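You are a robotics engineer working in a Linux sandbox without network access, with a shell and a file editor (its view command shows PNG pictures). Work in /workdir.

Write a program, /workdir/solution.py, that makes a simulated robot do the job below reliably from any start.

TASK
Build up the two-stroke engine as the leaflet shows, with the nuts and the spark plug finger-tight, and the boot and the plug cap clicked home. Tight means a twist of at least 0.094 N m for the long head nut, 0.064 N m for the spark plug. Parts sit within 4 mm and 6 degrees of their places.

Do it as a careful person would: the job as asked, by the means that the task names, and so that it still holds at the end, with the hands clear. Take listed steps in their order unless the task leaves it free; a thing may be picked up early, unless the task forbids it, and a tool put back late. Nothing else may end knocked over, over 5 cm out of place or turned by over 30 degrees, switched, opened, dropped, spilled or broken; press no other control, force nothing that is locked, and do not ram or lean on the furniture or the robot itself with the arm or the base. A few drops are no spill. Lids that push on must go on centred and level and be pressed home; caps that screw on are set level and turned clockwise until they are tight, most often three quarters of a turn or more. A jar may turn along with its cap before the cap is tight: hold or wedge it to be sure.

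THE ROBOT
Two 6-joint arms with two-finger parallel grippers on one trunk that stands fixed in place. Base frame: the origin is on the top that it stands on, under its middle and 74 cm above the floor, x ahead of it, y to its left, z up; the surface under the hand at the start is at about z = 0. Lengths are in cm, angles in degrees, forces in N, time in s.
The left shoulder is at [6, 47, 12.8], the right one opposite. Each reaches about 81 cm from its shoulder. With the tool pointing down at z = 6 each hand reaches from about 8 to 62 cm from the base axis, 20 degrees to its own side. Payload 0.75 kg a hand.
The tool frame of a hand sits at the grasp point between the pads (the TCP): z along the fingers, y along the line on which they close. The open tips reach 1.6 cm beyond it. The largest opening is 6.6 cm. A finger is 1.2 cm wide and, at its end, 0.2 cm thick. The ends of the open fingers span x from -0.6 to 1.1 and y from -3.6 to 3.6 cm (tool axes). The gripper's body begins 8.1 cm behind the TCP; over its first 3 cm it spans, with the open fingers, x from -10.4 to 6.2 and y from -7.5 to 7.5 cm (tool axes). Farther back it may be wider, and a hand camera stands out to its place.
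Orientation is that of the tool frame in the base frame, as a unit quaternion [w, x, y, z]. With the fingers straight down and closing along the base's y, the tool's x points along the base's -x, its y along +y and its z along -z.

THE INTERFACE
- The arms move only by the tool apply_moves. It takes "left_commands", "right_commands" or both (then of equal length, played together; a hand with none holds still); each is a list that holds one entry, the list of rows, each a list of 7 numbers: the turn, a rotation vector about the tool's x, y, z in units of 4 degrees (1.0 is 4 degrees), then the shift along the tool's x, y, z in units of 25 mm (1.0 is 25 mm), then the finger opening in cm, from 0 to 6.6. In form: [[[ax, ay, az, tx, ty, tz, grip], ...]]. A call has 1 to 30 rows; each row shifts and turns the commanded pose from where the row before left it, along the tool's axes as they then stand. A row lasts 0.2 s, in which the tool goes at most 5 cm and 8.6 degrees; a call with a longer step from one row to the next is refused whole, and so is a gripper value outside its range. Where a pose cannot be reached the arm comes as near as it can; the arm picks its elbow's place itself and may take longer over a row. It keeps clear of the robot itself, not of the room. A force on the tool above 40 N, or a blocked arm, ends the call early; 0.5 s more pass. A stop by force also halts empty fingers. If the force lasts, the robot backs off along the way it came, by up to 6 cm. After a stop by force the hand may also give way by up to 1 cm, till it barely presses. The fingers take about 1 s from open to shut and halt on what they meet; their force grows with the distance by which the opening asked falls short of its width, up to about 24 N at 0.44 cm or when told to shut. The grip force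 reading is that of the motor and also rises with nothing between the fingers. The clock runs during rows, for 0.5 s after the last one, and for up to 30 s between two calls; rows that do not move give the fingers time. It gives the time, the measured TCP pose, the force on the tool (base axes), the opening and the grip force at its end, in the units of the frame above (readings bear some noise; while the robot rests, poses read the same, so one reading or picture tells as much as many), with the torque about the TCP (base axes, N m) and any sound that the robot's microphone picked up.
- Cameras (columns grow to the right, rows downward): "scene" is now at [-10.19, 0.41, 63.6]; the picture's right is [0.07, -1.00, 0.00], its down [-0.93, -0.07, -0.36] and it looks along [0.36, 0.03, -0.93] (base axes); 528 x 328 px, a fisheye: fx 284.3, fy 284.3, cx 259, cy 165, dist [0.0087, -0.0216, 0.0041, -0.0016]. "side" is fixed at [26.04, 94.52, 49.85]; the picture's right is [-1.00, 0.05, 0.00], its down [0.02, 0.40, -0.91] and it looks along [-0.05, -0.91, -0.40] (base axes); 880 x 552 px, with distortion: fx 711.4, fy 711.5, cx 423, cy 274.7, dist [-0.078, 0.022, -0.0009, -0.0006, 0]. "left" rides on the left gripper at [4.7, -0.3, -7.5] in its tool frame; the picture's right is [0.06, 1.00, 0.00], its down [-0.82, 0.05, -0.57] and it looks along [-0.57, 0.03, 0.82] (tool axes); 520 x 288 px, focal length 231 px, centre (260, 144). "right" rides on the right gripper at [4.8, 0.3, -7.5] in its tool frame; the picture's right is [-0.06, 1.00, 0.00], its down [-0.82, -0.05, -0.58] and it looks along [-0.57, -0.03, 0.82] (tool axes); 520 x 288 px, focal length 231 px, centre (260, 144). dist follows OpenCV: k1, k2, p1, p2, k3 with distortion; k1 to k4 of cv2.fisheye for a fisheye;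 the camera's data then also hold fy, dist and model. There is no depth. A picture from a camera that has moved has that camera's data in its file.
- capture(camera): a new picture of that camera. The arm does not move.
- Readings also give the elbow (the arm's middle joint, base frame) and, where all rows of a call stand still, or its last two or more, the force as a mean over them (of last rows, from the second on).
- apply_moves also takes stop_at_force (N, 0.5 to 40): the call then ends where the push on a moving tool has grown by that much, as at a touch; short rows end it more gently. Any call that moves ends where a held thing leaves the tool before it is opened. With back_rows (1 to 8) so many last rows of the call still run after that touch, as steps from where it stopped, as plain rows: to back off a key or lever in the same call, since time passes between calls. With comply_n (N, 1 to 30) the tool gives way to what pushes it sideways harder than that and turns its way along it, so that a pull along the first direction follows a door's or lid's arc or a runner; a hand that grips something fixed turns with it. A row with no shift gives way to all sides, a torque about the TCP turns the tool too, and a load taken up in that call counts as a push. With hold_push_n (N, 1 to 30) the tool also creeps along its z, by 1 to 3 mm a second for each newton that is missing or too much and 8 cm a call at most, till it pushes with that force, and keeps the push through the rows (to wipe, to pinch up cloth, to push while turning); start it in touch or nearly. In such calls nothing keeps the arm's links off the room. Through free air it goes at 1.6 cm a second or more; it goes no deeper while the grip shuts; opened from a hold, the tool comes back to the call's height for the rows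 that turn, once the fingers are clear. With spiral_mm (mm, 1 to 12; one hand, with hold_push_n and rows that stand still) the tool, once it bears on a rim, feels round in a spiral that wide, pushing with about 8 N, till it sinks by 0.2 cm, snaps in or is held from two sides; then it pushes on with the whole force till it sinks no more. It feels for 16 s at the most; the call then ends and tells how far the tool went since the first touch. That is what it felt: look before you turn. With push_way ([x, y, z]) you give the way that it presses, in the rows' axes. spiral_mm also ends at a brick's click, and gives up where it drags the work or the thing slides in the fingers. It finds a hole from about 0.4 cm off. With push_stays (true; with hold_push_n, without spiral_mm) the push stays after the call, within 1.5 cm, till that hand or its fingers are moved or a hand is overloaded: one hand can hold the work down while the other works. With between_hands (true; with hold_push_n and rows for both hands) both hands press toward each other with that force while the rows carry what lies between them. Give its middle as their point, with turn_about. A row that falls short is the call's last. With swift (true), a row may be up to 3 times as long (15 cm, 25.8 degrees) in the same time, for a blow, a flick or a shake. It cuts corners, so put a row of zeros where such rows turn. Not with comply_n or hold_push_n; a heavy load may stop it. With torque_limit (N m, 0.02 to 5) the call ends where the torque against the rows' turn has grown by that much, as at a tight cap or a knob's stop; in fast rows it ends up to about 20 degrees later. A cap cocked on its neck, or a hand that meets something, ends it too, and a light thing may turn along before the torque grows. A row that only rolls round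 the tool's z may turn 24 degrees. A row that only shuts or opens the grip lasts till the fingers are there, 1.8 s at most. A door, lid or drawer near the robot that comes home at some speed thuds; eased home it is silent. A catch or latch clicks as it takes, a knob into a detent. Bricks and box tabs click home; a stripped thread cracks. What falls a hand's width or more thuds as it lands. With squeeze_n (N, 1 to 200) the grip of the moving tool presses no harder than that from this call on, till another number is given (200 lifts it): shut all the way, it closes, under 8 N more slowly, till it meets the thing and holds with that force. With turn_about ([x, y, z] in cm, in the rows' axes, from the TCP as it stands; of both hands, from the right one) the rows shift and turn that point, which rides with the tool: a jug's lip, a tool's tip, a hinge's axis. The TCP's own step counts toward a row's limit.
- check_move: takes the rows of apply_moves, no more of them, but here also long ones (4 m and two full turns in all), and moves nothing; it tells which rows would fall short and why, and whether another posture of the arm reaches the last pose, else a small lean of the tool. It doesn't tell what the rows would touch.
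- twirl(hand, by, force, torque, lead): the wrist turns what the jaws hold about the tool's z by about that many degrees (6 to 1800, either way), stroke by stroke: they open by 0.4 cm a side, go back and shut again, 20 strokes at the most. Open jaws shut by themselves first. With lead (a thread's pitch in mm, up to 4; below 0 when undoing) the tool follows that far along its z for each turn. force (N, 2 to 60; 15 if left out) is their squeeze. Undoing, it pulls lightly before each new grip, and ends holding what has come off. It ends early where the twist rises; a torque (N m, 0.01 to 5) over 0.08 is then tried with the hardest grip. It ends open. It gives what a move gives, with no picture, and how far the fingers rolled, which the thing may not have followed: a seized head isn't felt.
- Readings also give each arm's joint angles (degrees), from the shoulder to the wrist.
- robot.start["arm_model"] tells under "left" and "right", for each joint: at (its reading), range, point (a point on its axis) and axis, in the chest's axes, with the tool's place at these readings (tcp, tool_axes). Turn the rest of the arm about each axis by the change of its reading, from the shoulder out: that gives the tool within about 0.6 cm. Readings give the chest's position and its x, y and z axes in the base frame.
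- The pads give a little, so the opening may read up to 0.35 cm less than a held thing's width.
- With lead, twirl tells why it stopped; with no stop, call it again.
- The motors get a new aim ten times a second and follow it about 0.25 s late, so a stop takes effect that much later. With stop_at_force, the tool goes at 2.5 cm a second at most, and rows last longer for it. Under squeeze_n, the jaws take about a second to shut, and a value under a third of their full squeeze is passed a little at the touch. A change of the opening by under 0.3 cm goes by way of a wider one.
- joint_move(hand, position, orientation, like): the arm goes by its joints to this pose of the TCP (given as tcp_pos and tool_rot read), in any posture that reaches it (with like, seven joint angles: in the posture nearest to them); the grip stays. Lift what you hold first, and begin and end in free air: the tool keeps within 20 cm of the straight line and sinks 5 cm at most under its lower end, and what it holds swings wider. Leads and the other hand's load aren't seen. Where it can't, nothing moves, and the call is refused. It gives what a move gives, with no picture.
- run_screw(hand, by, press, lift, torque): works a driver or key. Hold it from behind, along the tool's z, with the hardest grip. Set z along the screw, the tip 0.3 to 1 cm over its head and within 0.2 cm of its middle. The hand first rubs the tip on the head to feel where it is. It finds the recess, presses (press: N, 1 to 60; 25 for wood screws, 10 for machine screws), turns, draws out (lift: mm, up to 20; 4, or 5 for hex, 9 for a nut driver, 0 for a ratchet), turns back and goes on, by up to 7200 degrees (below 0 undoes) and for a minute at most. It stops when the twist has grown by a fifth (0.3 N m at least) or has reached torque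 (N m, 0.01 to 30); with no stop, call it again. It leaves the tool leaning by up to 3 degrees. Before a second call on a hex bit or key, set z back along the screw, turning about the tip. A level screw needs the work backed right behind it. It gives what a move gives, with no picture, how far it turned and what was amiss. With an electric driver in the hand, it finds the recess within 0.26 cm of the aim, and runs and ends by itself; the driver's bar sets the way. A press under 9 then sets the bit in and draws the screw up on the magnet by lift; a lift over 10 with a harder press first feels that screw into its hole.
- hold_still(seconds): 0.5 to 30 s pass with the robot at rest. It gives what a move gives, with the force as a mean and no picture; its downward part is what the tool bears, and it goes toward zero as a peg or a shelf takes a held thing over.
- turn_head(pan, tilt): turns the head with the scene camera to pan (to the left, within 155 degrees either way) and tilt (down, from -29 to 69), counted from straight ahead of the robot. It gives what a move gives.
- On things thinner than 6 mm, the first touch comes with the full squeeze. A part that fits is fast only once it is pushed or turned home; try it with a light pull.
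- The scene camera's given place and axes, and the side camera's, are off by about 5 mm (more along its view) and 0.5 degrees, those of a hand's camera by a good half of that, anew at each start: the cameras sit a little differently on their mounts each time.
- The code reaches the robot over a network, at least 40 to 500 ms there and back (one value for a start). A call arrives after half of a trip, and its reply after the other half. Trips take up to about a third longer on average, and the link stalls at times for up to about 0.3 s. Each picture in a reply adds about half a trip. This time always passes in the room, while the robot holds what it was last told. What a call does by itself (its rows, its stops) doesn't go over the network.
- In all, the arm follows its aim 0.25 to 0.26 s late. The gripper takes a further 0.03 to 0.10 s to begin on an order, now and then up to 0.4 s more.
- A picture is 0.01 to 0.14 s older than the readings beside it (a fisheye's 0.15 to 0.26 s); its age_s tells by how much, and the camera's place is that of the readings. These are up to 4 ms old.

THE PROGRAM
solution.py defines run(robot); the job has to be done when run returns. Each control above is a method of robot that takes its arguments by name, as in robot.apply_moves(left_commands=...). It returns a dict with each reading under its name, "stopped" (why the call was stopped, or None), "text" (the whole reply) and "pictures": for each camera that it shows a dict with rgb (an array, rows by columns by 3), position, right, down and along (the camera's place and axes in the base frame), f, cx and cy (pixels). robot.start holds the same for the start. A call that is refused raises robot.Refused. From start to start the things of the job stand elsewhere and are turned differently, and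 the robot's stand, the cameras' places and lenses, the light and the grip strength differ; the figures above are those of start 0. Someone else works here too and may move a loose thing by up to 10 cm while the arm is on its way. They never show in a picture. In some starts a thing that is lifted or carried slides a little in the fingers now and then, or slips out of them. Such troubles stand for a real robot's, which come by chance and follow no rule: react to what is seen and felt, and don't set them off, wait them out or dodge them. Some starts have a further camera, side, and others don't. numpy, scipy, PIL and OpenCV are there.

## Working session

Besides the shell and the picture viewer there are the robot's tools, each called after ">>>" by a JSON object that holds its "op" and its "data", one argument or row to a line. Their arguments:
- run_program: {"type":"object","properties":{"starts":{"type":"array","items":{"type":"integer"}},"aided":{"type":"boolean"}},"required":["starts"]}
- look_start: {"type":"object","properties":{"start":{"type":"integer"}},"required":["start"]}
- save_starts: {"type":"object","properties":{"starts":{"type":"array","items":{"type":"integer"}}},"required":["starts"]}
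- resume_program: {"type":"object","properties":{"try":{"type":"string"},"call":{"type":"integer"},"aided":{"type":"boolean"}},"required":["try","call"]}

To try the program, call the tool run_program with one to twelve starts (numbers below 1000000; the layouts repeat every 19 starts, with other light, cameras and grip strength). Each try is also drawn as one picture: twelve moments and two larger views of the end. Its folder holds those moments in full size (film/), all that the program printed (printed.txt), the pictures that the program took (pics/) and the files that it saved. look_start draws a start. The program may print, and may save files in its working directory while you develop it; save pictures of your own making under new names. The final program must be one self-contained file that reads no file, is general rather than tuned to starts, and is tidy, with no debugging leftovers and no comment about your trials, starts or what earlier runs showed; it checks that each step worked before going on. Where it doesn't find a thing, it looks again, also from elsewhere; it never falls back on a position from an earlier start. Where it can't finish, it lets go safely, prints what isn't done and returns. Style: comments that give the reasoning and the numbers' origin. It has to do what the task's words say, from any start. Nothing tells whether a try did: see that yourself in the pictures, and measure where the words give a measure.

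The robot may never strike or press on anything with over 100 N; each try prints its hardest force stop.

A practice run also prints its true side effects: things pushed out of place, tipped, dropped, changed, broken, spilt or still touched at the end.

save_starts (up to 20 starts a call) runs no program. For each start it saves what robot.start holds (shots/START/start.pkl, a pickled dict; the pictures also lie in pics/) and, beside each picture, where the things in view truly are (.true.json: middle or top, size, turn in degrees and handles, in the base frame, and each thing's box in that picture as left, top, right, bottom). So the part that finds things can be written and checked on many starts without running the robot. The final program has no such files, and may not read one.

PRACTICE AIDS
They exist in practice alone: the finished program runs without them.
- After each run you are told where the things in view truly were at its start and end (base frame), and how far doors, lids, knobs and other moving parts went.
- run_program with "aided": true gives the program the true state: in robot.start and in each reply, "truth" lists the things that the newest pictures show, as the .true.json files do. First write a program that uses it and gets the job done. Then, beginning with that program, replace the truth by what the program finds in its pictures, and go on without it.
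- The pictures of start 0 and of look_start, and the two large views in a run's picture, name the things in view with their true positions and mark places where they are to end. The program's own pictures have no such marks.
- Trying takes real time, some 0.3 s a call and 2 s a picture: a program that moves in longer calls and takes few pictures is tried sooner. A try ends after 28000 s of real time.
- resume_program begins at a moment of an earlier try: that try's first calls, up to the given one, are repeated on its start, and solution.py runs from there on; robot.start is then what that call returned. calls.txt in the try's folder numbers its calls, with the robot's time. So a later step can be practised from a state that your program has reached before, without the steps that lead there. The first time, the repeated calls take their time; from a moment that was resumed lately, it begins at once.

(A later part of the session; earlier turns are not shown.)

View /workdir/dev/v.png

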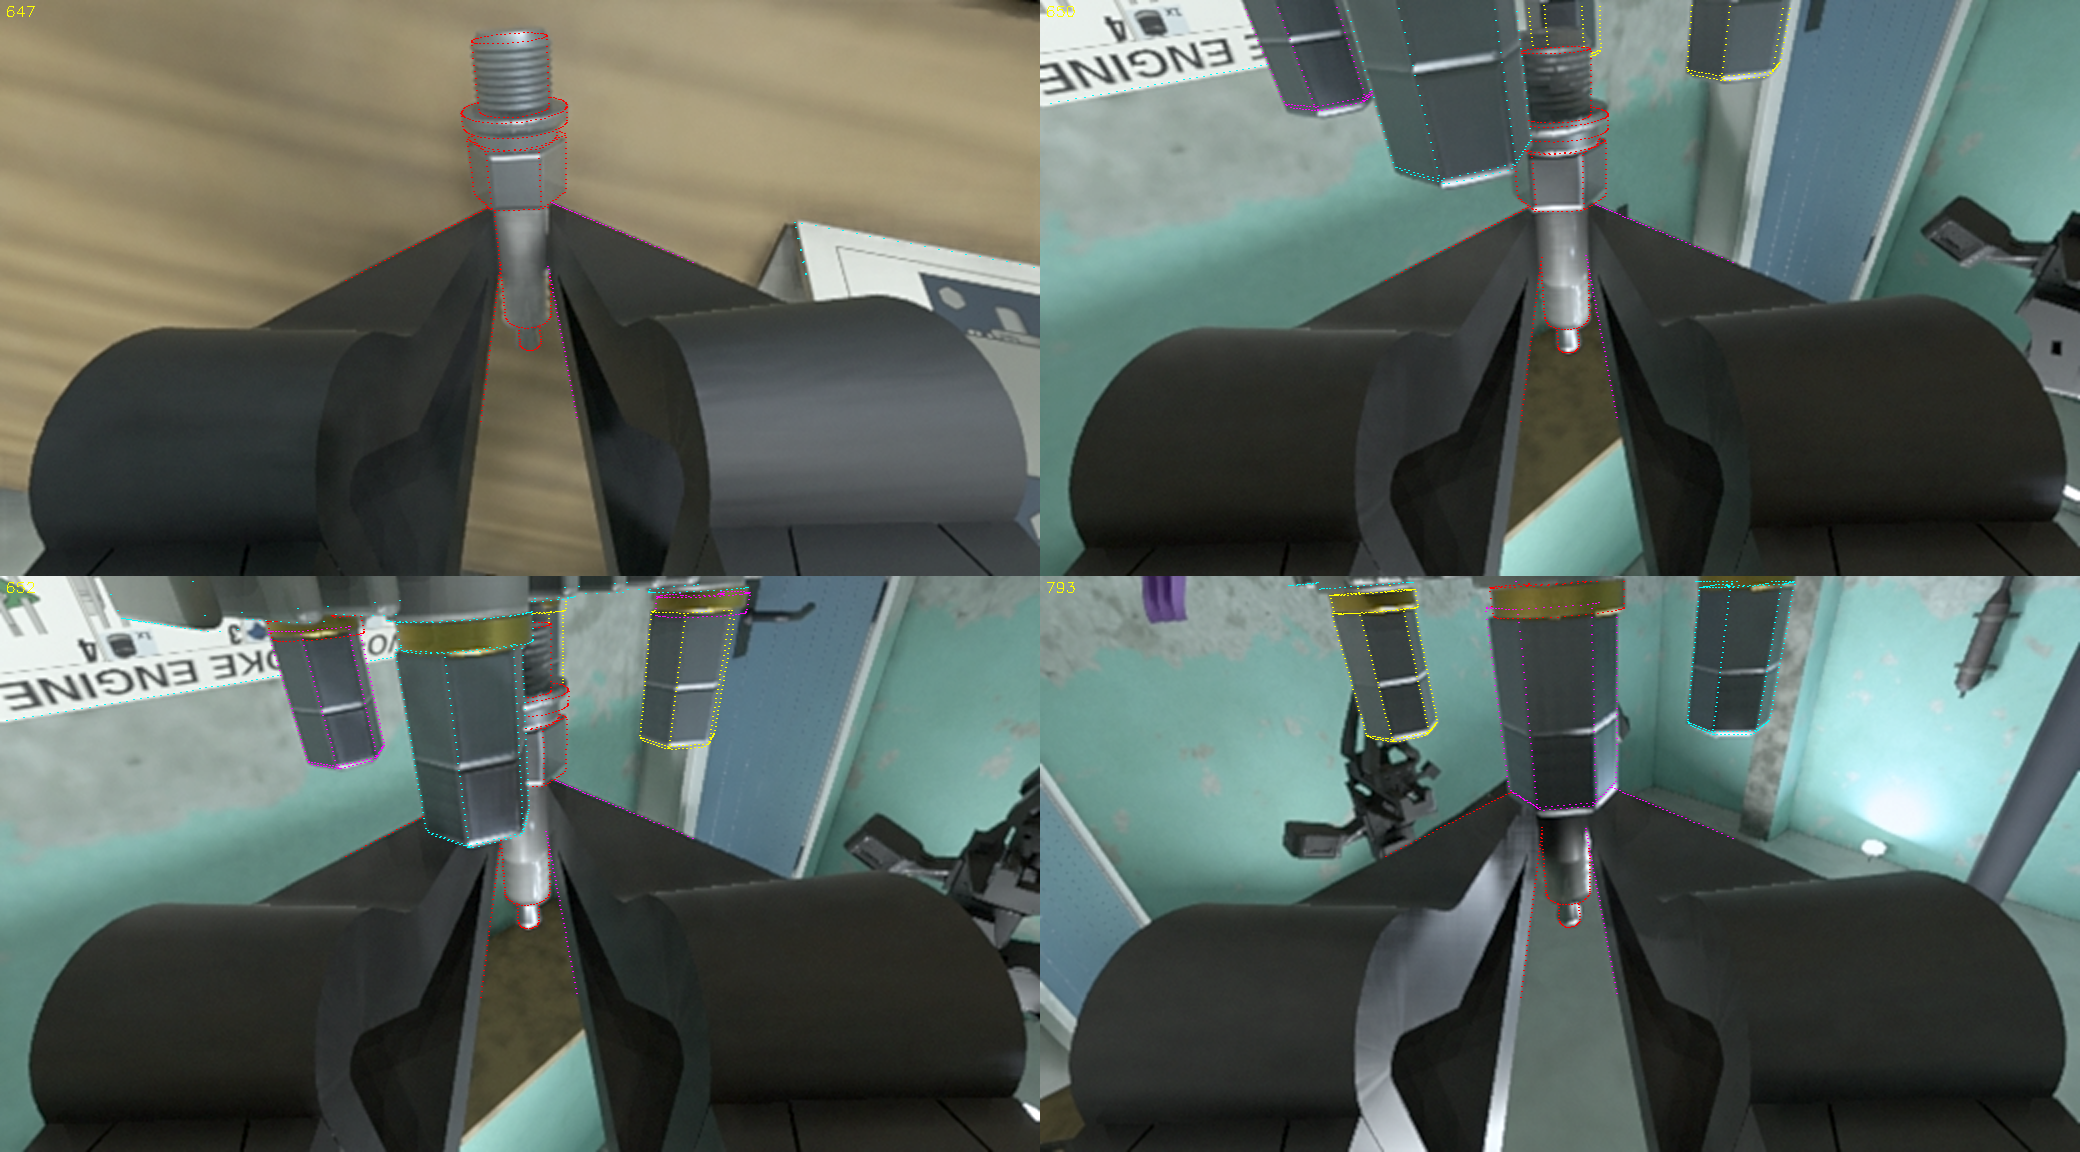

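```bash
cd /workdir; sed -n '/^63[5-9] \|^64[0-6] /p' runs/016_start70/replies.txt | cut -c1-420; python dev/show.py 016_start70 r647,647,r637,r650 6 4 220 0 300 190; cat dev/ba2.py | head -60
```

```text
636 apply_moves t=1789.1 right_tcp_pos: [55.47, -22.67, 3.34] | right_tool_rot: [-0.061, -0.071, 0.995, -0.039] | right_wrist_force: [-16.2, -9.0, -1.7] | right_ft_torque: [0.13, -0.02, 0.06] | right_grip_width: 3.43 | right_grasp_force: 0.1 | right_joint angles: [26.7, 55.3, 0.0, 38.4, -1.4, 94.6, 18.5] | right_elbow: [31.46, -34.45, 24.79] | right joints allow a turn about the tool's z of: [150.0, -190.0]
638 apply_moves t=1792.0 right_tcp_pos: [55.34, -22.67, 1.76] | right_tool_rot: [-0.063, -0.07, 0.995, -0.044] | right_wrist_force: [5.7, 2.9, 2.8] | right_ft_torque: [-0.1, 0.14, 0.03] | right_grip_width: 3.4 | right_grasp_force: 0.1 | right_joint angles: [26.9, 55.9, 0.0, 40.2, -1.9, 92.5, 19.0] | right_elbow: [30.92, -34.16, 24.56] | right joints allow a turn about the tool's z of: [150.0, -190.0]
639 apply_moves t=1793.6 right_tcp_pos: [55.35, -22.66, 1.75] | right_tool_rot: [-0.061, -0.072, 0.995, -0.044] | right_wrist_force: [-1.5, -0.7, 4.8] | right_ft_torque: [0.03, -0.02, -0.01] | right_grip_width: 3.4 | right_grasp_force: 0.1 | right_joint angles: [26.9, 55.6, 0.0, 40.7, -1.8, 92.0, 18.7] | right_elbow: [31.22, -34.42, 24.76] | right joints allow a turn about the tool's z of: [150.0, -190.0]
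640 apply_moves t=1795.3 right_tcp_pos: [55.34, -22.66, 1.74] | right_tool_rot: [-0.059, -0.072, 0.995, -0.042] | right_wrist_force: [9.3, 4.7, 8.5] | right_ft_torque: [-0.01, 0.38, 0.05] | right_grip_width: 3.39 | right_grasp_force: 0.2 | right_joint angles: [26.9, 55.3, 0.0, 41.4, -1.8, 91.4, 18.7] | right_elbow: [30.9, -34.11, 24.98] | right joints allow a turn about the tool's z of: [150.0, -190.0]
641 apply_moves t=1796.9 right_tcp_pos: [55.34, -22.66, 1.75] | right_tool_rot: [-0.058, -0.072, 0.995, -0.042] | right_wrist_force: [-14.9, -8.8, 3.9] | right_ft_torque: [0.08, -0.08, 0.05] | right_grip_width: 3.39 | right_grasp_force: 0.1 | right_joint angles: [26.9, 55.2, 0.0, 41.5, -1.8, 91.3, 18.7] | right_elbow: [30.9, -34.11, 24.98] | right joints allow a turn about the tool's z of: [150.0, -190.0]
642 apply_moves t=1798.6 right_tcp_pos: [55.36, -22.63, 1.74] | right_tool_rot: [-0.056, -0.071, 0.995, -0.04] | right_wrist_force: [11.0, 5.9, 9.4] | right_ft_torque: [-0.06, 0.39, 0.11] | right_grip_width: 3.39 | right_grasp_force: 0.1 | right_joint angles: [26.9, 54.9, 0.0, 42.2, -1.7, 90.7, 18.8] | right_elbow: [30.84, -34.36, 25.14] | right joints allow a turn about the tool's z of: [150.0, -190.0]
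643 apply_moves t=1800.2 right_tcp_pos: [55.42, -22.59, 1.76] | right_tool_rot: [-0.062, -0.07, 0.995, -0.043] | right_wrist_force: [-16.9, -9.3, 2.4] | right_ft_torque: [0.12, -0.01, 0.07] | right_grip_width: 3.44 | right_grasp_force: 0.0 | right_joint angles: [26.9, 56.0, 0.0, 40.1, -1.7, 92.4, 18.8] | right_elbow: [30.96, -34.3, 24.79] | right joints allow a turn about the tool's z of: [150.0, -190.0]
644 apply_moves t=1801.9 right_tcp_pos: [55.44, -22.57, 1.75] | right_tool_rot: [-0.059, -0.071, 0.995, -0.042] | right_wrist_force: [-5.5, -3.1, 4.7] | right_ft_torque: [0.0, 0.31, 0.05] | right_grip_width: 3.42 | right_grasp_force: 0.0 | right_joint angles: [26.9, 55.7, 0.0, 40.6, -1.7, 91.9, 18.8] | right_elbow: [30.57, -34.57, 24.91] | right joints allow a turn about the tool's z of: [150.0, -190.0]
645 apply_moves t=1803.8 right_tcp_pos: [55.34, -21.6, 1.65] | right_tool_rot: [-0.052, -0.077, 0.995, -0.035] | right_wrist_force: [9.0, 7.0, 5.4] | right_mean force: [6.51, 5.08, 5.87] | right_ft_torque: [0.04, 0.25, 0.02] | right_grip_width: 0.96 | right_grasp_force: 25.2 | right_joint angles: [27.7, 55.7, 0.0, 40.7, -1.3, 90.7, 18.8] | right_elbow: [30.77, -34.07, 24.94] | right joints allow a turn about the tool
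646 apply_moves t=1807.0 right_tcp_pos: [55.23, -21.81, 5.45] | right_tool_rot: [-0.058, -0.079, 0.994, -0.039] | right_wrist_force: [-0.3, -0.5, -2.9] | right_ft_torque: [0.07, -0.03, 0.07] | right_grip_width: 0.95 | right_grasp_force: 25.3 | right_joint angles: [27.6, 55.3, 0.0, 34.3, -1.4, 98.4, 18.5] | right_elbow: [30.77, -34.09, 24.58] | right joints allow a turn about the tool's z of: [150.0, -190.0]
647 {'spark plug': 0.38}
# bundle adjustment with shape parameters
import copy
_Solid=Solid
class Rec(_Solid):
    base=None;n=0
    def __init__(s,points,paint,bores=(),edged=True):
        if Rec.base is None: _Solid.__init__(s,points,paint,bores,edged); s.raw=np.array(points,float); Rec.made.append(s); return
        b=Rec.base[Rec.n]; Rec.n+=1; s.__dict__.update(b.__dict__); pts=np.array(points,float); s.same=np.abs(pts-b.raw).max()<1e-12 and np.array_equal(bores,b.bores)
        class H: pass
        s.hull=H(); s.hull.points=pts; s.hull.simplices=b.hull.simplices; s.hull.neighbors=b.hull.neighbors; s.hull.equations=b.hull.equations
        s.bores=bores; s.low,s.high=pts.min(0),pts.max(0); s.b=b
    def edges(s,step):
        if hasattr(s,'b') and s.same: return s.b.cache
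        r=_Solid.edges(s,step)
        if not hasattr(s,'b'): s.cache=r
        return r
Solid=Rec
class Par(dict):
    def __call__(s,k,v): return s.setdefault(k,v)
def build(fn,P,step,free=True):
    Rec.base=None;Rec.made=[]; sh=Shape(fn(P),step); base=Rec.made; D={}
    for k in (P if free else []):
        Q=Par(P); Q[k]+=1e-5; Rec.base=base; Rec.n=0
        ss=fn(Q)
        if all(s.same for s in ss): continue
        e=np.vstack([s.edges(step) for s in ss if s.edged])[:,:3]
        if len(e)==len(sh.edge): D[k]=(e-sh.edge)/1e-5
        else: print('topology',k)
    Rec.base=None
    return sh,D
def adjust(views,cams,cam0,bodies,P,reach,camcov,parsig=.5,occl=None,fixed=()):
    """views: dict id->View; cams: id->camera pose; bodies: name->dict(fn,step,T,T0,sig,views)"""
    B={n:build(b['fn'],P,b['step']) for n,b in bodies.items()}
    keys=[k for k in P if k not in fixed]; ids=list(views); bn=list(bodies)
    N=6*len(ids)+6*len(bn)+len(keys); H=np.zeros((N,N)); g=np.zeros(N); tot=[0,0]; pb=6*len(ids); pk=pb+6*len(bn)
    for a,i in enumerate(ids):
        v=views[i]; C=inv(cams[i]); items={n:(B[n][0],C@bodies[n]['T']) for n in bn}
        for bi,n in enumerate(bn):
            sh,T=items[n]; b=bodies[n]
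            if b.get('views') is not None and i not in b['views']: continue
            o=Outline(v,sh,T,[x for m,x in items.items() if m!=n]+occl(i),limit=2500)
            if len(o.points)<5: continue
            gap,w,J=o.misfit(T,reach); w=w/(1+(gap/(.4*reach))**2)**2
            Jb=J@np.kron(np.eye(2),C[:3,:3])
            Jc=J@np.array([slight(inv(nudged(cams[i],1e-4*e))@b['T'],T) for e in np.eye(6)]).T/1e-4
            cols=list(range(6*a,6*a+6))+list(range(pb+6*bi,pb+6*bi+6)); Js=[Jc,Jb]; Jl=J[:,:3]@T[:3,:3]
            for k,d in B[n][1].items():
                if k in keys: cols.append(pk+keys.index(k)); Js.append((Jl*d[o.index]).sum(1)[:,None])
            Jf=np.hstack(Js); H[np.ix_(cols,cols)]+=Jf.T@(Jf*w[:,None]); g[cols]+=Jf.T@(w*gap); tot[0]+=(w*gap**2).sum(); tot[1]+=w.sum()
        m,I=camcov(i); s=slice(6*a,6*a+6); H[s,s]+=I; g[s]-=I@offset(cams[i],m)
    for bi,n in enumerate(bn):
        b=bodies[n]; I=np.diag(1/np.array(b['sig'])**2); s=slice(pb+6*bi,pb+6*bi+6); H[s,s]+=I; g[s]-=I@offset(b['T'],b['T0'])
    for j,k in enumerate(keys): H[pk+j,pk+j]+=1/parsig**2
    d=np.linalg.solve(H,g); sd=np.sqrt(np.diag(np.linalg.inv(H)))
    for a,i in enumerate(ids): cams[i]=nudged(cams[i],d[6*a:6*a+6])
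    for bi,n in enumerate(bn): bodies[n]['T']=nudged(bodies[n]['T'],d[pb+6*bi:pb+6*bi+6])
    for j,k in enumerate(keys): P[k]+=d[pk+j]
    print('reach',reach,'rms',np.sqrt(tot[0]/tot[1]).round(3),'w',round(tot[1]),flush=True)
    return {n:B[n][0] for n in bn},dict(zip(keys,sd[pk:]))
```

View /workdir/dev/v.png

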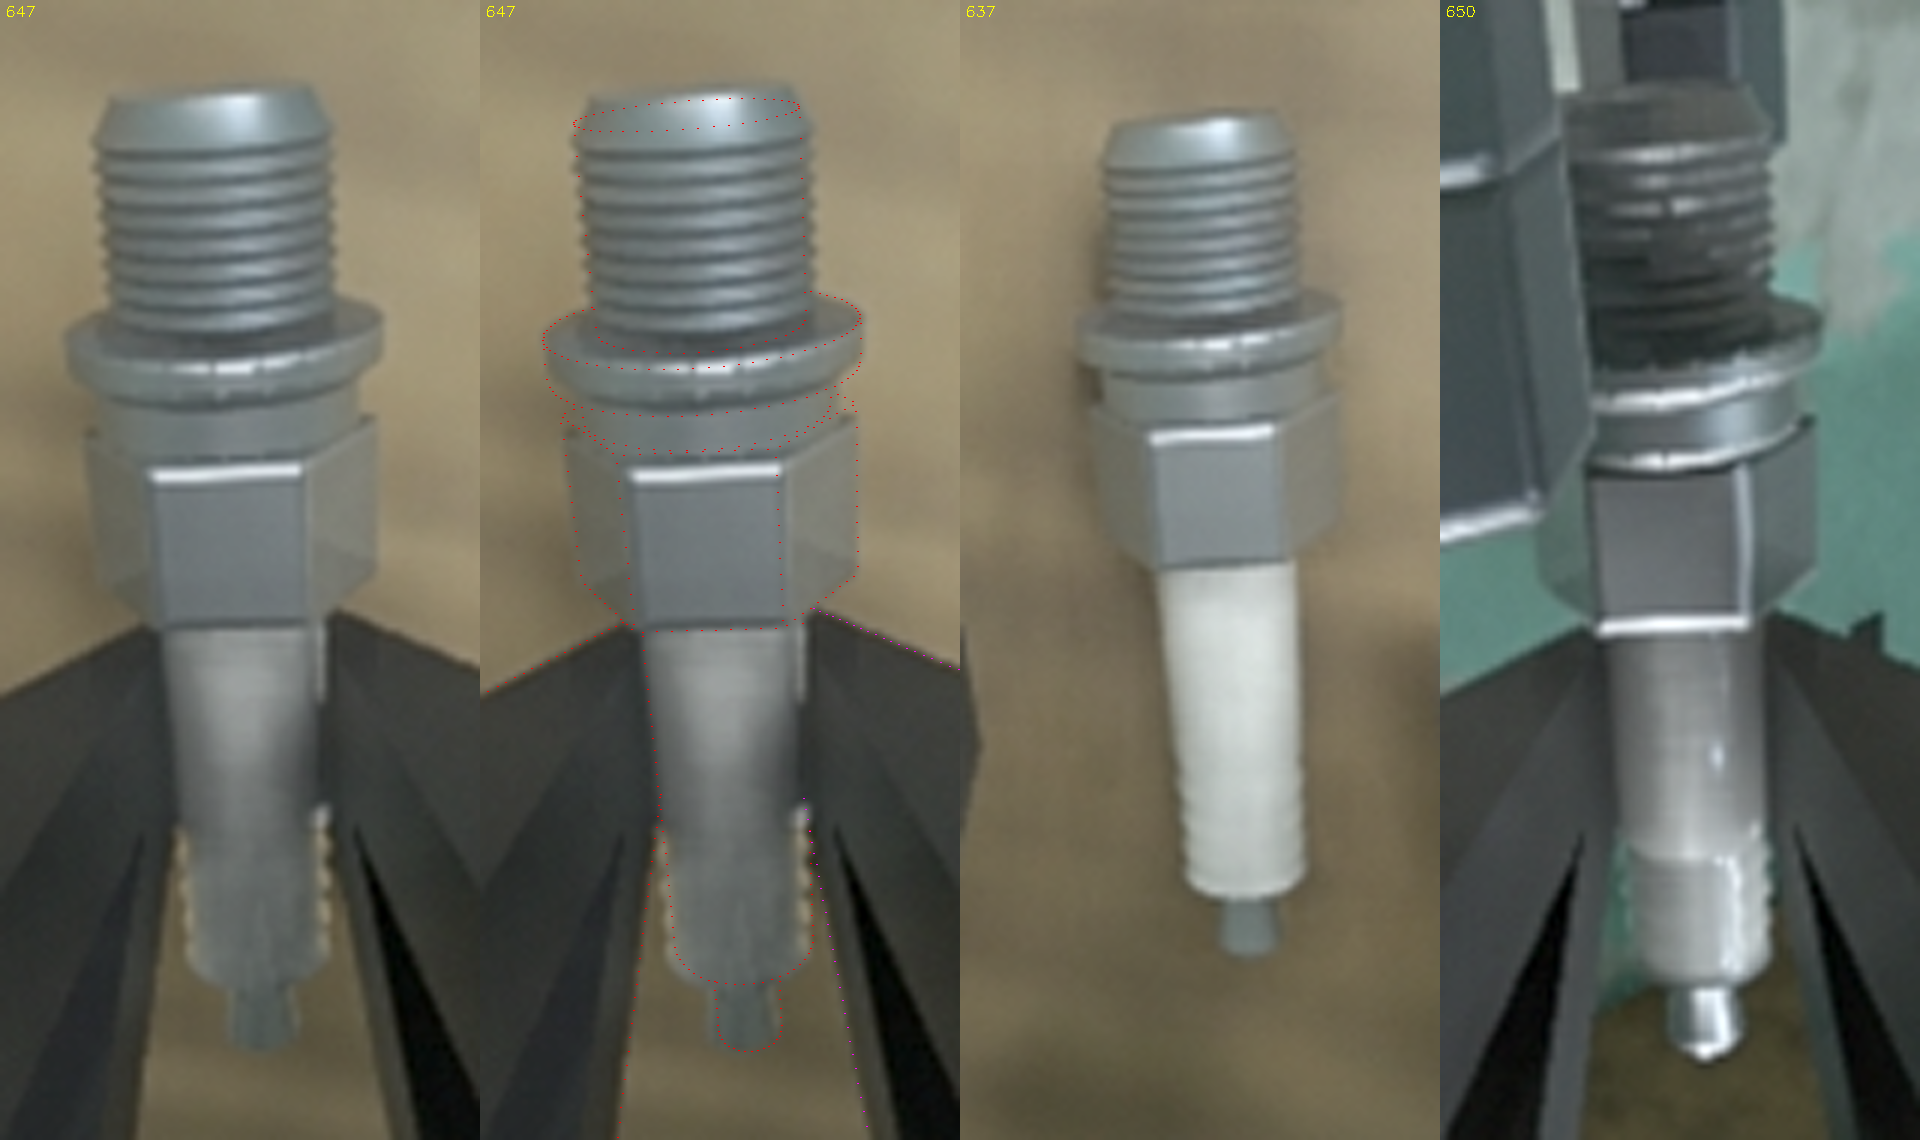

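```bash
cd /workdir; for n in 61 64; do echo "#### $n"; grep -n -B7 -A12 "stopped in\|MISHAP" runs/016_start$n/log.txt | cut -c1-190 | grep -v " turn " | head -90; done
```

```text
#### 61
244:[381 981s]  stopped in row 15 (left hand): the torque grew by the amount asked; the commanded pose is now the measured one
246:[382 983s]  stopped in row 4 (left hand): the torque grew by the amount asked; the commanded pose is now the measured one
248-[386 988s] make_out nut 0.39 [31.65 8.55 22.54] [([31.7, 8.9, 22.4], -18.0, 0)]
249-[386 988s] tight 2179 [ 0.01 -0.03 -0. ] [([31.7, 8.9, 22.4], -18.0, 0)]
250-[386 988s] checkpoint 10
251-[386 988s] ===== nut (-2.1, -2.5) real 1856 ('MB', 208, 235)
252-[386 988s] plan nut right [2.56] lean 45 final True [2.69 2.79] 
253-[390 1003s] make_out nut 0.57 [ 14.2 -23.07 1.13] [([14.4, -22.8, 1.2], -99.0, 0)]
254-[392 1006s] make_out nut 0.58 [ 14.2 -23.07 1.13] [([14.4, -22.8, 1.2], -99.0, 0)]
255-[392 1006s] nut end 0.94 245.0625 120.89502
256-[395 1012s] width 1.38 32.7 of 1.49 [ 0.04 0. 0.07 0.14 -0.25 0.03]
257-[397 1015s] in hand 0.63 [ 14.2 -23.06 6.23] 2.5 [([14.4, -22.8, 6.2], -99.0, 1)] w 1.38
258-[397 1015s] plan nut right [0.53] lean 45 final True [0. 2.68] 
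--
276:[438 1170s]  stopped in row 4 (left hand): the torque grew by the amount asked; the commanded pose is now the measured one
278:[439 1173s]  stopped in row 8 (left hand): the torque grew by the amount asked; the commanded pose is now the measured one
280-[443 1179s] make_out nut 0.24 [27.38 3.61 22.5 ] [([27.4, 3.8, 22.4], 78.0, 0)]
281-[443 1179s] tight 2189 [-0.01 0.01 -0.01] [([27.4, 3.8, 22.4], 78.0, 0)]
282-[443 1179s] checkpoint 11
283-[443 1179s] ===== nut (2.1, -2.5) real 2348 ('MB', 205, 235)
284-[443 1179s] plan nut right [1.81] lean 45 final True [3.89 2.59] 
285-[447 1194s] make_out nut -0.01 [ 47.09 -20.83 1.24] 
286-[449 1198s] make_out nut 0.02 [ 47.09 -20.83 1.24] 
287-[451 1202s] make_out nut 0.04 [ 47.09 -20.83 1.24] 
288:[451 1202s] MISHAP Trouble('it is not where it was') ['build_in', 'fetch', 'approach']
289-[453 1206s] plan nut right [3.52] lean 40 final True [3.69 2.59] 
290-[455 1210s] make_out nut 0.43 [ 26.2 -29.84 2.03] [([26.4, -29.6, 2.1], -45.0, 0)]
291-[457 1214s] make_out nut 0.5 [ 26.21 -29.84 2.03] [([26.4, -29.6, 2.1], -45.0, 0)]
292-[457 1214s] nut end 0.97 254.78516 118.55762
293-[460 1221s] width 1.2 33.0 of 1.29 [ 0.01 0.06 -0.01 0.1 -0. -0.02]
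294-[462 1224s] in hand 0.56 [ 26.34 -29.85 7.06] 2.2 [([26.6, -29.6, 7.1], -45.0, 0)] w 1.2
295-[462 1224s] plan nut right [1.11] lean 42 final True [0. 2.5] 
296-[464 1232s]  jumped nut 0.4 0.49 [ 0.01 0.02 0.35 -1.14 0.28 -1.67]
297-[464 1232s] in hand 0.49 [31.08 3.62 24.28] 1.2 [([31.2, 3.9, 24.5], -90.0, 2)] w 1.2
298:[465 1235s]  stopped in row 5 (right hand): the force on the tool passed its limit at 40 N (the readings are from after the stop); the commanded pose is now the measured one
299:[465 1235s] MISHAP Trouble('the right arm stopped: stopped in row 5 (right hand): the force on the tool passed its limit at 40 N (the readings are from after the stop); the commanded pos
300-[467 1240s] plan nut right [10.96] lean 43 final False [0. 3.6] (array([ 28. , -36. , -0.02]), 0)
301-[470 1256s] in hand 0.63 [ 27.97 -35.87 4.94] 1.3 [([28.3, -35.5, 5.3], -2.0, 3)] w 1.2
302-[476 1267s] set down 0.59 [ 28.05 -35.99 1.1 ] 1.5 [([28.3, -35.7, 1.2], -1.0, 0)]
303-[476 1267s] plan nut right [4.07] lean 45 final True [3.69 2.59] 
304-[478 1271s] make_out nut 0.6 [ 28.06 -36.  1.1 ] [([28.3, -35.7, 1.2], -1.0, 0)]
305-[480 1274s] make_out nut 0.6 [ 28.06 -36.  1.09] [([28.3, -35.7, 1.2], -1.0, 0)]
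306-[480 1274s] nut end 0.94 139.65137 84.93555
307-[483 1281s] width 1.23 33.0 of 1.29 [-0.04 0.01 -0.04 0.05 0.04 -0.1 ]
308-[485 1284s] in hand 0.6 [ 28.09 -36.01 6.15] 2.1 [([28.4, -35.7, 6.2], -1.0, 0)] w 1.23
309-[485 1284s] plan nut right [1.87] lean 45 final True [0. 2.53] 
310-[488 1295s]  jumped nut 0.39 0.49 [-0.01 -0.02 -0.02 2.75 -0.29 0.65]
311-[488 1295s] in hand 0.49 [31.62 3.44 24.4 ] 2.5 [([31.6, 3.7, 24.4], -90.0, 2)] w 1.23
--
327:[525 1445s]  stopped in row 9 (left hand): the torque grew by the amount asked; the commanded pose is now the measured one
329:[526 1447s]  stopped in row 5 (left hand): the torque grew by the amount asked; the commanded pose is now the measured one
331-[530 1452s] make_out nut 0.33 [31.64 3.52 22.55] [([31.6, 3.9, 22.4], -112.0, 0)]
332-[530 1452s] tight 2184 [ 0.02 -0.02 -0.01] [([31.6, 3.9, 22.4], -112.0, 0)]
333-[530 1452s] checkpoint 12
334-[530 1452s] ===== nut (-2.1, 2.5) real 2853 ('MB', 212, 235)
335-[551 1505s] seed nut [ 25.8 -24.61 1.2 ] tilt 92 3 fill 0.16 score 0.27 False
336-[585 1592s] seed nut [ 56.83 -19.92 1.07] tilt 0 2 fill 0.80 score 0.35 False
337-[585 1592s] plan nut right [6.63] lean 45 final True [3.89 2.59] 
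338-[588 1607s]  jumped nut 0.49 0.6 [-0.01 -0.07 0.2 -0.49 2.07 14.32]
339-[588 1607s] make_out nut 0.6 [ 56.84 -19.85 1.06] [([56.9, -19.5, 1.2], 123.0, 0)]
340-[588 1607s] plan nut right [6.69] lean 45 final True [3.89 2.59] 
341-[590 1611s] make_out nut 0.59 [ 56.85 -19.84 1.05] [([56.9, -19.5, 1.2], 123.0, 0)]
--
365:[638 1776s]  stopped in row 9 (left hand): the torque grew by the amount asked; the commanded pose is now the measured one
367:[639 1778s]  stopped in row 4 (left hand): the torque grew by the amount asked; the commanded pose is now the measured one
369-[643 1783s] make_out nut 0.29 [27.45 8.55 22.49] [([27.4, 8.8, 22.4], 127.0, 0)]
370-[643 1783s] tight 2185 [ 0.05 -0.02 0. ] [([27.4, 8.8, 22.4], 127.0, 0)]
371-[643 1783s] checkpoint 13
372-[643 1783s] ===== spark plug (0, 0) real 3340 ('MB', 240, 240)
373-[643 1783s] plan spark plug left [0.92] lean 45 final True [3.48 2.38] 
374-[646 1794s] make_out spark plug 0.65 [20.42 -0.59 4.27] [([20.4, -0.4, 4.3], 49.0, 0)]
375-[648 1798s] make_out spark plug 0.7 [20.41 -0.59 4.26] [([20.4, -0.4, 4.3], 49.0, 0)]
376-[652 1806s] width 0.93 33.0 of 1.08 [ 0.05 0.11 0.03 0.09 -0.36 0.2 ]
377-[654 1810s] in hand 0.61 [20.37 -0.64 9.19] 1.6 [([20.3, -0.4, 9.2], 48.0, 1)] w 0.92
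378-[654 1810s] plan spark plug left [0.4] lean 44 final True [0. 2.22] 
379-[657 1824s] in hand 0.53 [29.4 5.87 25.76] 0.7 [([29.4, 6.2, 25.7], -2.0, 1)] w 0.92
--
385-[668 1844s] seated [-0.05 -0.02 0.45] 0.1 [([29.5, 6.3, 23.6], -45.0, 0)]
386-[668 1844s] screw spark plug left 0 -170 -500
392:[682 1918s]  stopped in row 21 (left hand): the torque grew by the amount asked; the commanded pose is now the measured one
394:[683 1920s]  stopped in row 4 (left hand): the torque grew by the amount asked; the commanded pose is now the measured one
396-[687 1925s] make_out spark plug 0.63 [29.51 5.95 23.14] [([29.5, 6.3, 23.1], -2.0, 0)]
397-[687 1925s] tight 1451 [ 0.02 -0. 0.02] [([29.5, 6.3, 23.1], -2.0, 0)]
398-[687 1925s] checkpoint 14
399-[687 1925s] ===== plug cap (0, 0) real 3603 ('MB', 240, 240)
400-[687 1925s] plan plug cap right [0.89] lean 45 final True [4.24 3.14] 
401-[691 1940s] make_out plug cap 0.85 [ 25.33 -24.42 3.66] [([25.5, -24.2, 3.6], 76.0, 0)]
402-[693 1943s] make_out plug cap 0.85 [ 25.33 -24.42 3.66] [([25.5, -24.2, 3.6], 76.0, 0)]
403-[696 1950s] width 1.72 33.5 of 1.84 [ 0.03 0.01 -0.01 -0.29 0.1 -0.41]
404-[698 1953s] in hand 0.75 [ 25.33 -24.32 9.03] 0.8 [([25.5, -24.1, 8.8], 76.0, 1)] w 1.72
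#### 64
228:[364 948s]  stopped in row 14 (left hand): the torque grew by the amount asked; the commanded pose is now the measured one
230:[365 950s]  stopped in row 5 (left hand): the torque grew by the amount asked; the commanded pose is now the measured one
232-[369 956s] make_out nut 0.41 [31.9 4.62 22.54] [([31.6, 4.0, 22.4], 162.0, 0)]
233-[369 956s] tight 2179 [ 0.02 0. -0.01] [([31.6, 4.0, 22.4], 162.0, 0)]
234-[369 956s] checkpoint 10
235-[369 956s] ===== nut (-2.1, -2.5) real 1715 ('MB', 215, 252)
236-[369 956s] plan nut right [2.32] lean 10 final True [2.69 2.79] 
237-[373 976s] make_out nut 0.47 [ 31.86 -12.99 2.01] [([31.5, -13.6, 2.1], -13.0, 0)]
238-[375 981s]  jumped nut 0.45 0.5 [-0. 0.08 -0.24 -0.1 -1.63 -0.38]
239-[375 981s] make_out nut 0.5 [ 31.89 -12.98 2.04] [([31.5, -13.6, 2.1], -13.0, 0)]
240-[375 981s] nut end 0.97 128.80566 91.44336
241-[380 992s] width 1.39 32.9 of 1.49 [-0.01 -0. -0.02 0.33 0.07 -0.02]
242-[382 995s] in hand 0.52 [ 31.79 -13.19 6.84] 1.2 [([31.4, -13.8, 6.8], -13.0, 0)] w 1.39
--
260:[416 1131s]  stopped in row 10 (right hand): the torque grew by the amount asked; the commanded pose is now the measured one
262:[417 1133s]  stopped in row 4 (right hand): the torque grew by the amount asked; the commanded pose is now the measured one
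264-[421 1139s] make_out nut 0.55 [27.67 -0.39 22.57] [([27.4, -1.0, 22.4], -166.0, 0)]
265-[421 1139s] tight 2191 [ 0.04 -0.01 -0.01] [([27.4, -1.0, 22.4], -166.0, 0)]
266-[421 1139s] checkpoint 11
267-[421 1139s] ===== nut (2.1, -2.5) real 2193 ('MB', 211, 252)
268-[421 1139s] plan nut right [3.05] lean 15 final True [3.69 2.79] 
269-[424 1152s] make_out nut 0.46 [ 37.07 -11.46 2. ] [([36.7, -12.1, 2.1], -126.0, 0)]
270-[426 1156s]  jumped nut 0.33 0.43 [-0.02 -0.02 -0.05 1.6 -1.42 -1.21]
271-[426 1156s] make_out nut 0.43 [ 37.07 -11.45 2.01] [([36.7, -12.1, 2.1], -126.0, 0)]
272-[426 1156s] nut end 0.98 174.78564 106.44922
273-[429 1163s] width 1.22 33.3 of 1.29 [ 0.01 -0. -0.25 -0.17 -0.2 -0.19]
274-[431 1167s] in hand 0.53 [ 37.11 -11.41 6.74] 1.9 [([36.7, -12.1, 6.8], -126.0, 1)] w 1.22
--
306:[501 1374s]  stopped in row 17 (right hand): the torque grew by the amount asked; the commanded pose is now the measured one
308:[502 1376s]  stopped in row 6 (right hand): the torque grew by the amount asked; the commanded pose is now the measured one
310-[506 1382s] make_out nut 0.57 [31.84 -0.39 22.57] [([31.6, -1.0, 22.4], 53.0, 0)]
311-[506 1382s] tight 2181 [-0.04 -0.03 -0.02] [([31.6, -1.0, 22.4], 53.0, 0)]
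312-[506 1382s] checkpoint 12
313-[506 1382s] ===== nut (-2.1, 2.5) real 2758 ('MB', 204, 252)
314-[506 1382s] plan nut right [3.3] lean 45 final True [3.69 2.29] 
315-[509 1393s] make_out nut 0.52 [ 39.83 -19.65 2.06] [([39.4, -20.3, 2.1], -103.0, 0)]
316-[511 1397s] make_out nut 0.43 [ 39.83 -19.65 2.06] [([39.4, -20.3, 2.1], -103.0, 0)]
317-[511 1397s] nut end 0.95 101.99658 96.506836
318-[514 1404s] width 1.23 32.8 of 1.29 [ 0.01 -0.1 -0.06 0.08 0.46 0.05]
319-[516 1407s] in hand 0.57 [ 39.84 -19.47 6.92] 0.3 [([39.4, -20.1, 7.0], -102.0, 1)] w 1.23
320-[516 1407s] plan nut right [0.46] lean 44 final True [0. 2.53] 
321-[519 1418s] in hand 0.51 [27.99 4.75 25. ] 0.4 [([27.7, 4.1, 25.0], -46.0, 1)] w 1.23
322-[521 1422s] in hand 0.55 [27.62 4.68 23.95] 0.2 [([27.3, 4.1, 24.0], -46.0, 0)] w 1.23
323-[527 1433s] aim 0 [-0.06 0.03 0.1 -0.34 0.64 -0.44]
324:[528 1435s]  stopped in row 4 (right hand): the force on the tool passed its limit at 40 N (the readings are from after the stop); the commanded pose is now the measured one
325:[528 1435s] MISHAP Trouble('the right arm stopped: stopped in row 4 (right hand): the force on the tool passed its limit at 40 N (the readings are from after the stop); the commanded pos
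326-[530 1439s] plan nut right [0.64] lean 45 final True [0. 2.53] 
327-[533 1442s]  jumped nut 0.46 0.52 [-0.01 -0.04 0.08 1.72 0.08 1.47]
328-[533 1442s] in hand 0.52 [27.51 4.76 25.15] 2.1 [([27.2, 4.1, 25.2], -45.0, 2)] w 1.23
329-[535 1446s] in hand 0.51 [27.7 4.51 23.81] 0.5 [([27.4, 3.9, 23.8], -44.0, 1)] w 1.23
330-[540 1456s] aim 0 [-0.02 -0.02 0.03 0.15 -0.04 0.62]
331-[541 1458s] set on [ 0.06 0.06 0.75 -0.2 -0.16 0.57]
332-[543 1463s] pulled 0.36 0.01
333-[547 1468s] make_out nut 0.58 [27.66 4.58 23.18] [([27.4, 4.0, 23.0], -83.0, 0)]
334-[547 1468s] seated [ 0.06 -0.04 0.6 ] 0.3 [([27.4, 4.0, 23.0], -83.0, 0)]
335-[547 1468s] screw nut left 0 -170 -500
344:[568 1584s]  stopped in row 12 (left hand): the torque grew by the amount asked; the commanded pose is now the measured one
346:[569 1587s]  stopped in row 7 (left hand): the torque grew by the amount asked; the commanded pose is now the measured one
348-[573 1592s] make_out nut 0.4 [27.58 4.62 22.58] [([27.3, 4.0, 22.4], -76.0, 0)]
349-[573 1592s] tight 2193 [-0. -0.02 -0. ] [([27.3, 4.0, 22.4], -76.0, 0)]
350-[573 1592s] checkpoint 13
351-[573 1592s] ===== spark plug (0, 0) real 3131 ('MB', 210, 252)
352-[573 1592s] plan spark plug right [24.64 inf] lean 90 final True [3.48 2.38] 
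353-[577 1610s] make_out spark plug 0.29 [47.16 -9.72 1.03] [([46.9, -10.4, 1.6], 108.0, 72)]
354:[577 1610s] MISHAP Trouble('it is not where it was') ['build_in', 'fetch', 'approach']
355-[587 1631s] seed spark plug [47.24 -9.7 1.6 ] tilt 75 4 fill 0.75 score 0.20 False
356-[591 1640s] seed spark plug [47.22 -9.77 1.51] tilt 78 5 fill 0.70 score 0.23 True
357-[591 1640s] plan spark plug right [11.9] lean 75 final True [3.48 2.38] 
358-[593 1649s] make_out spark plug 0.56 [47.26 -9.74 1.5 ] [([46.9, -10.4, 1.6], 108.0, 72)]
359-[595 1653s] make_out spark plug 0.54 [47.27 -9.74 1.52] [([46.9, -10.4, 1.6], 108.0, 72)]
360-[602 1667s] width 0.96 32.9 of 1.08 [-0.08 -0.03 -0.09 0.2 0.12 -0.06]
361-[604 1670s] in hand 0.54 [47.22 -9.79 6. ] 72.9 [([46.8, -10.5, 6.0], 106.0, 73)] w 0.96
362-[604 1670s] plan spark plug right [10.79] lean 75 final True [0. 2.26] 
363-[607 1683s]  jumped spark plug 0.53 0.6 [ 0.01 0.07 0.08 -0.78 0.46 0.3 ]
364-[607 1683s] in hand 0.6 [29.86 1.95 25.85] 0.7 [([29.7, 1.2, 25.9], -89.0, 1)] w 0.96
365-[609 1686s] in hand 0.6 [29.99 2.12 24.82] 0.4 [([29.8, 1.4, 24.9], -89.0, 1)] w 0.96
366-[612 1693s] aim 0 [ 0.01 -0.04 0.08 0.47 0.63 -0.68]
367-[613 1695s] set on [-0.06 0.02 0.93 1.37 0.43 -0.32]
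368:[614 1698s]  stopped in row 10 (right hand): the force on the tool passed its limit at 40 N (the readings are from after the stop); the commanded pose is now the measured one
369:[614 1698s] MISHAP Trouble('the right arm stopped: stopped in row 10 (right hand): the force on the tool passed its limit at 40 N (the readings are from after the stop); the commanded po
370:[616 1702s] MISHAP Trouble('no grip can be found') ['build_in', 'fetch', 'plan_move']
371-[618 1707s] plan spark plug right [11.29] lean 76 final True [0. 3.62] 
372:[621 1722s] MISHAP Trouble('it has slipped out') ['build_in', 'run', 'watch']
373-[626 1733s] make_out spark plug 0.48 [29.93 2.21 23.18] [([29.6, 1.4, 23.6], -157.0, 0)]
374-[626 1733s] seated [0.12 0.06 0.03] 0.6 [([29.6, 1.4, 23.6], -157.0, 0)]
375:[626 1733s] MISHAP Trouble('it does not sit right') ['build_in', 'check_seated']
376-[628 1738s] plan spark plug right [3.27] lean 25 final True [2.28 2.38] 
377-[630 1741s]  jumped spark plug 0.53 0.61 [-0.21 0.09 0.01 0.44 -3.47 6.55]
378-[630 1741s] make_out spark plug 0.61 [29.8 2.21 23.18] [([29.6, 1.4, 23.6], -157.0, 0)]
379-[630 1741s] plan spark plug left [2.83] lean 20 final True [2.28 2.38] 
```

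```bash
cd /workdir; tail -3 runs/016_start59/replies.txt | cut -c1-700; ls runs/016_start59/dbg | tail -5;  python dev/show.py 016_start59 4-60 0.9 4
```

```text
52 apply_moves t=168.0 right_tcp_pos: [53.24, -30.14, 23.18] | right_tool_rot: [-0.176, 0.607, 0.726, 0.273] | right_wrist_force: [-2.3, -2.5, 4.2] | right_ft_torque: [0.23, -0.77, -0.72] | right_grip_width: 6.59 | right_grasp_force: 0.0 | right_joint angles: [5.8, 20.2, 0.0, 69.7, 37.2, 82.1, 83.0] | right_elbow: [22.16, -45.58, 38.56] | right joints allow a turn about the tool's z of: [90.0, -250.0] | stops so far: 1, the hardest at 58 N | stopped in row 30 (right hand): the force on the tool passed its limit at 58 N (the readings are from after the stop); the commanded pose is now the measured one
53 joint_move t=169.1 right_tcp_pos: [53.26, -30.12, 23.17] | right_tool_rot: [-0.175, 0.608, 0.724, 0.274] | right_wrist_force: [1.7, -0.2, 0.1] | right_ft_torque: [-0.1, -0.11, -0.11] | right_grip_width: 6.59 | right_grasp_force: 0.1 | right_joint angles: [5.9, 20.2, 0.0, 69.8, 37.2, 81.9, 83.0] | right_elbow: [22.16, -45.58, 38.56] | stops so far: 1, the hardest at 58 N
54 apply_moves t=173.4 right_tcp_pos: [24.13, -47.08, 30.74] | right_tool_rot: [-0.011, -0.004, 1.0, -0.003] | right_wrist_force: [1.1, -0.5, 1.6] | right_ft_torque: [0.05, 0.05, -0.08] | right_grip_width: 6.59 | right_grasp_force: 0.0 | right_joint angles: [0.1, -30.3, 0.0, 102.9, -0.3, 108.8, -0.6] | right_elbow: [-3.74, -46.89, 41.64] | right joints allow a turn about the tool's z of: [170.0, -170.0] | stops so far: 1, the hardest at 58 N
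pre46.pkl
pre49.pkl
pre51.pkl
pre6.pkl
pre8.pkl
6 {'crankcase': 0.55, 'bench': 0.61, 'leaflet': 0.9}
8 {'crankcase': 0.65, 'bench': 0.64, 'leaflet': 0.91}
10 {'crankcase': 0.68, 'bench': 0.62, 'leaflet': 0.89}
12 {'crankcase': 0.61, 'bench': 0.75, 'leaflet': 0.47}
14 {'crankcase': 0.69, 'bench': 0.69, 'leaflet': 0.77}
16 {'crankcase': 0.7, 'bench': 0.65, 'leaflet': 0.91, 'green gasket': 0.9, 'copper gasket': 0.79}
19 {'crankcase': 0.59, 'bench': 0.66, 'leaflet': 0.85, 'green gasket': 0.76, 'copper gasket': 0.48}
21 {'crankcase': 0.64, 'bench': 0.61, 'green gasket': 0.7, 'copper gasket': 0.63}
23 {'crankcase': 0.56, 'bench': 0.66, 'leaflet': 0.64, 'copper gasket': 0.54}
25 {'crankcase': 0.43, 'bench': 0.53, 'leaflet': 0.43, 'green gasket': 0.49}
27 {'crankcase': 0.63, 'bench': 0.53, 'leaflet': 0.9}
29 {'bench': 0.51, 'washer': 0.77}
32 {'crankcase': 0.58, 'bench': 0.6, 'copper gasket': 0.94, 'green gasket': 0.86}
34 {'bench': 0.53, 'copper gasket': 0.94}
37 {'bench': 0.23}
39 {'bench': 0.73}
41 {'bench': 0.78}
44 {'crankcase': 0.49, 'bench': 0.68, 'copper gasket': 0.88, 'green gasket': 0.78}
46 {'bench': 0.89}
49 {'crankcase': 0.47, 'bench': 0.19, 'plug cap': 0.8, 'nut': 0.52, 'washer': 0.88}
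51 {'bench': 0.58, 'plug cap': 0.84, 'nut': 0.27}
```

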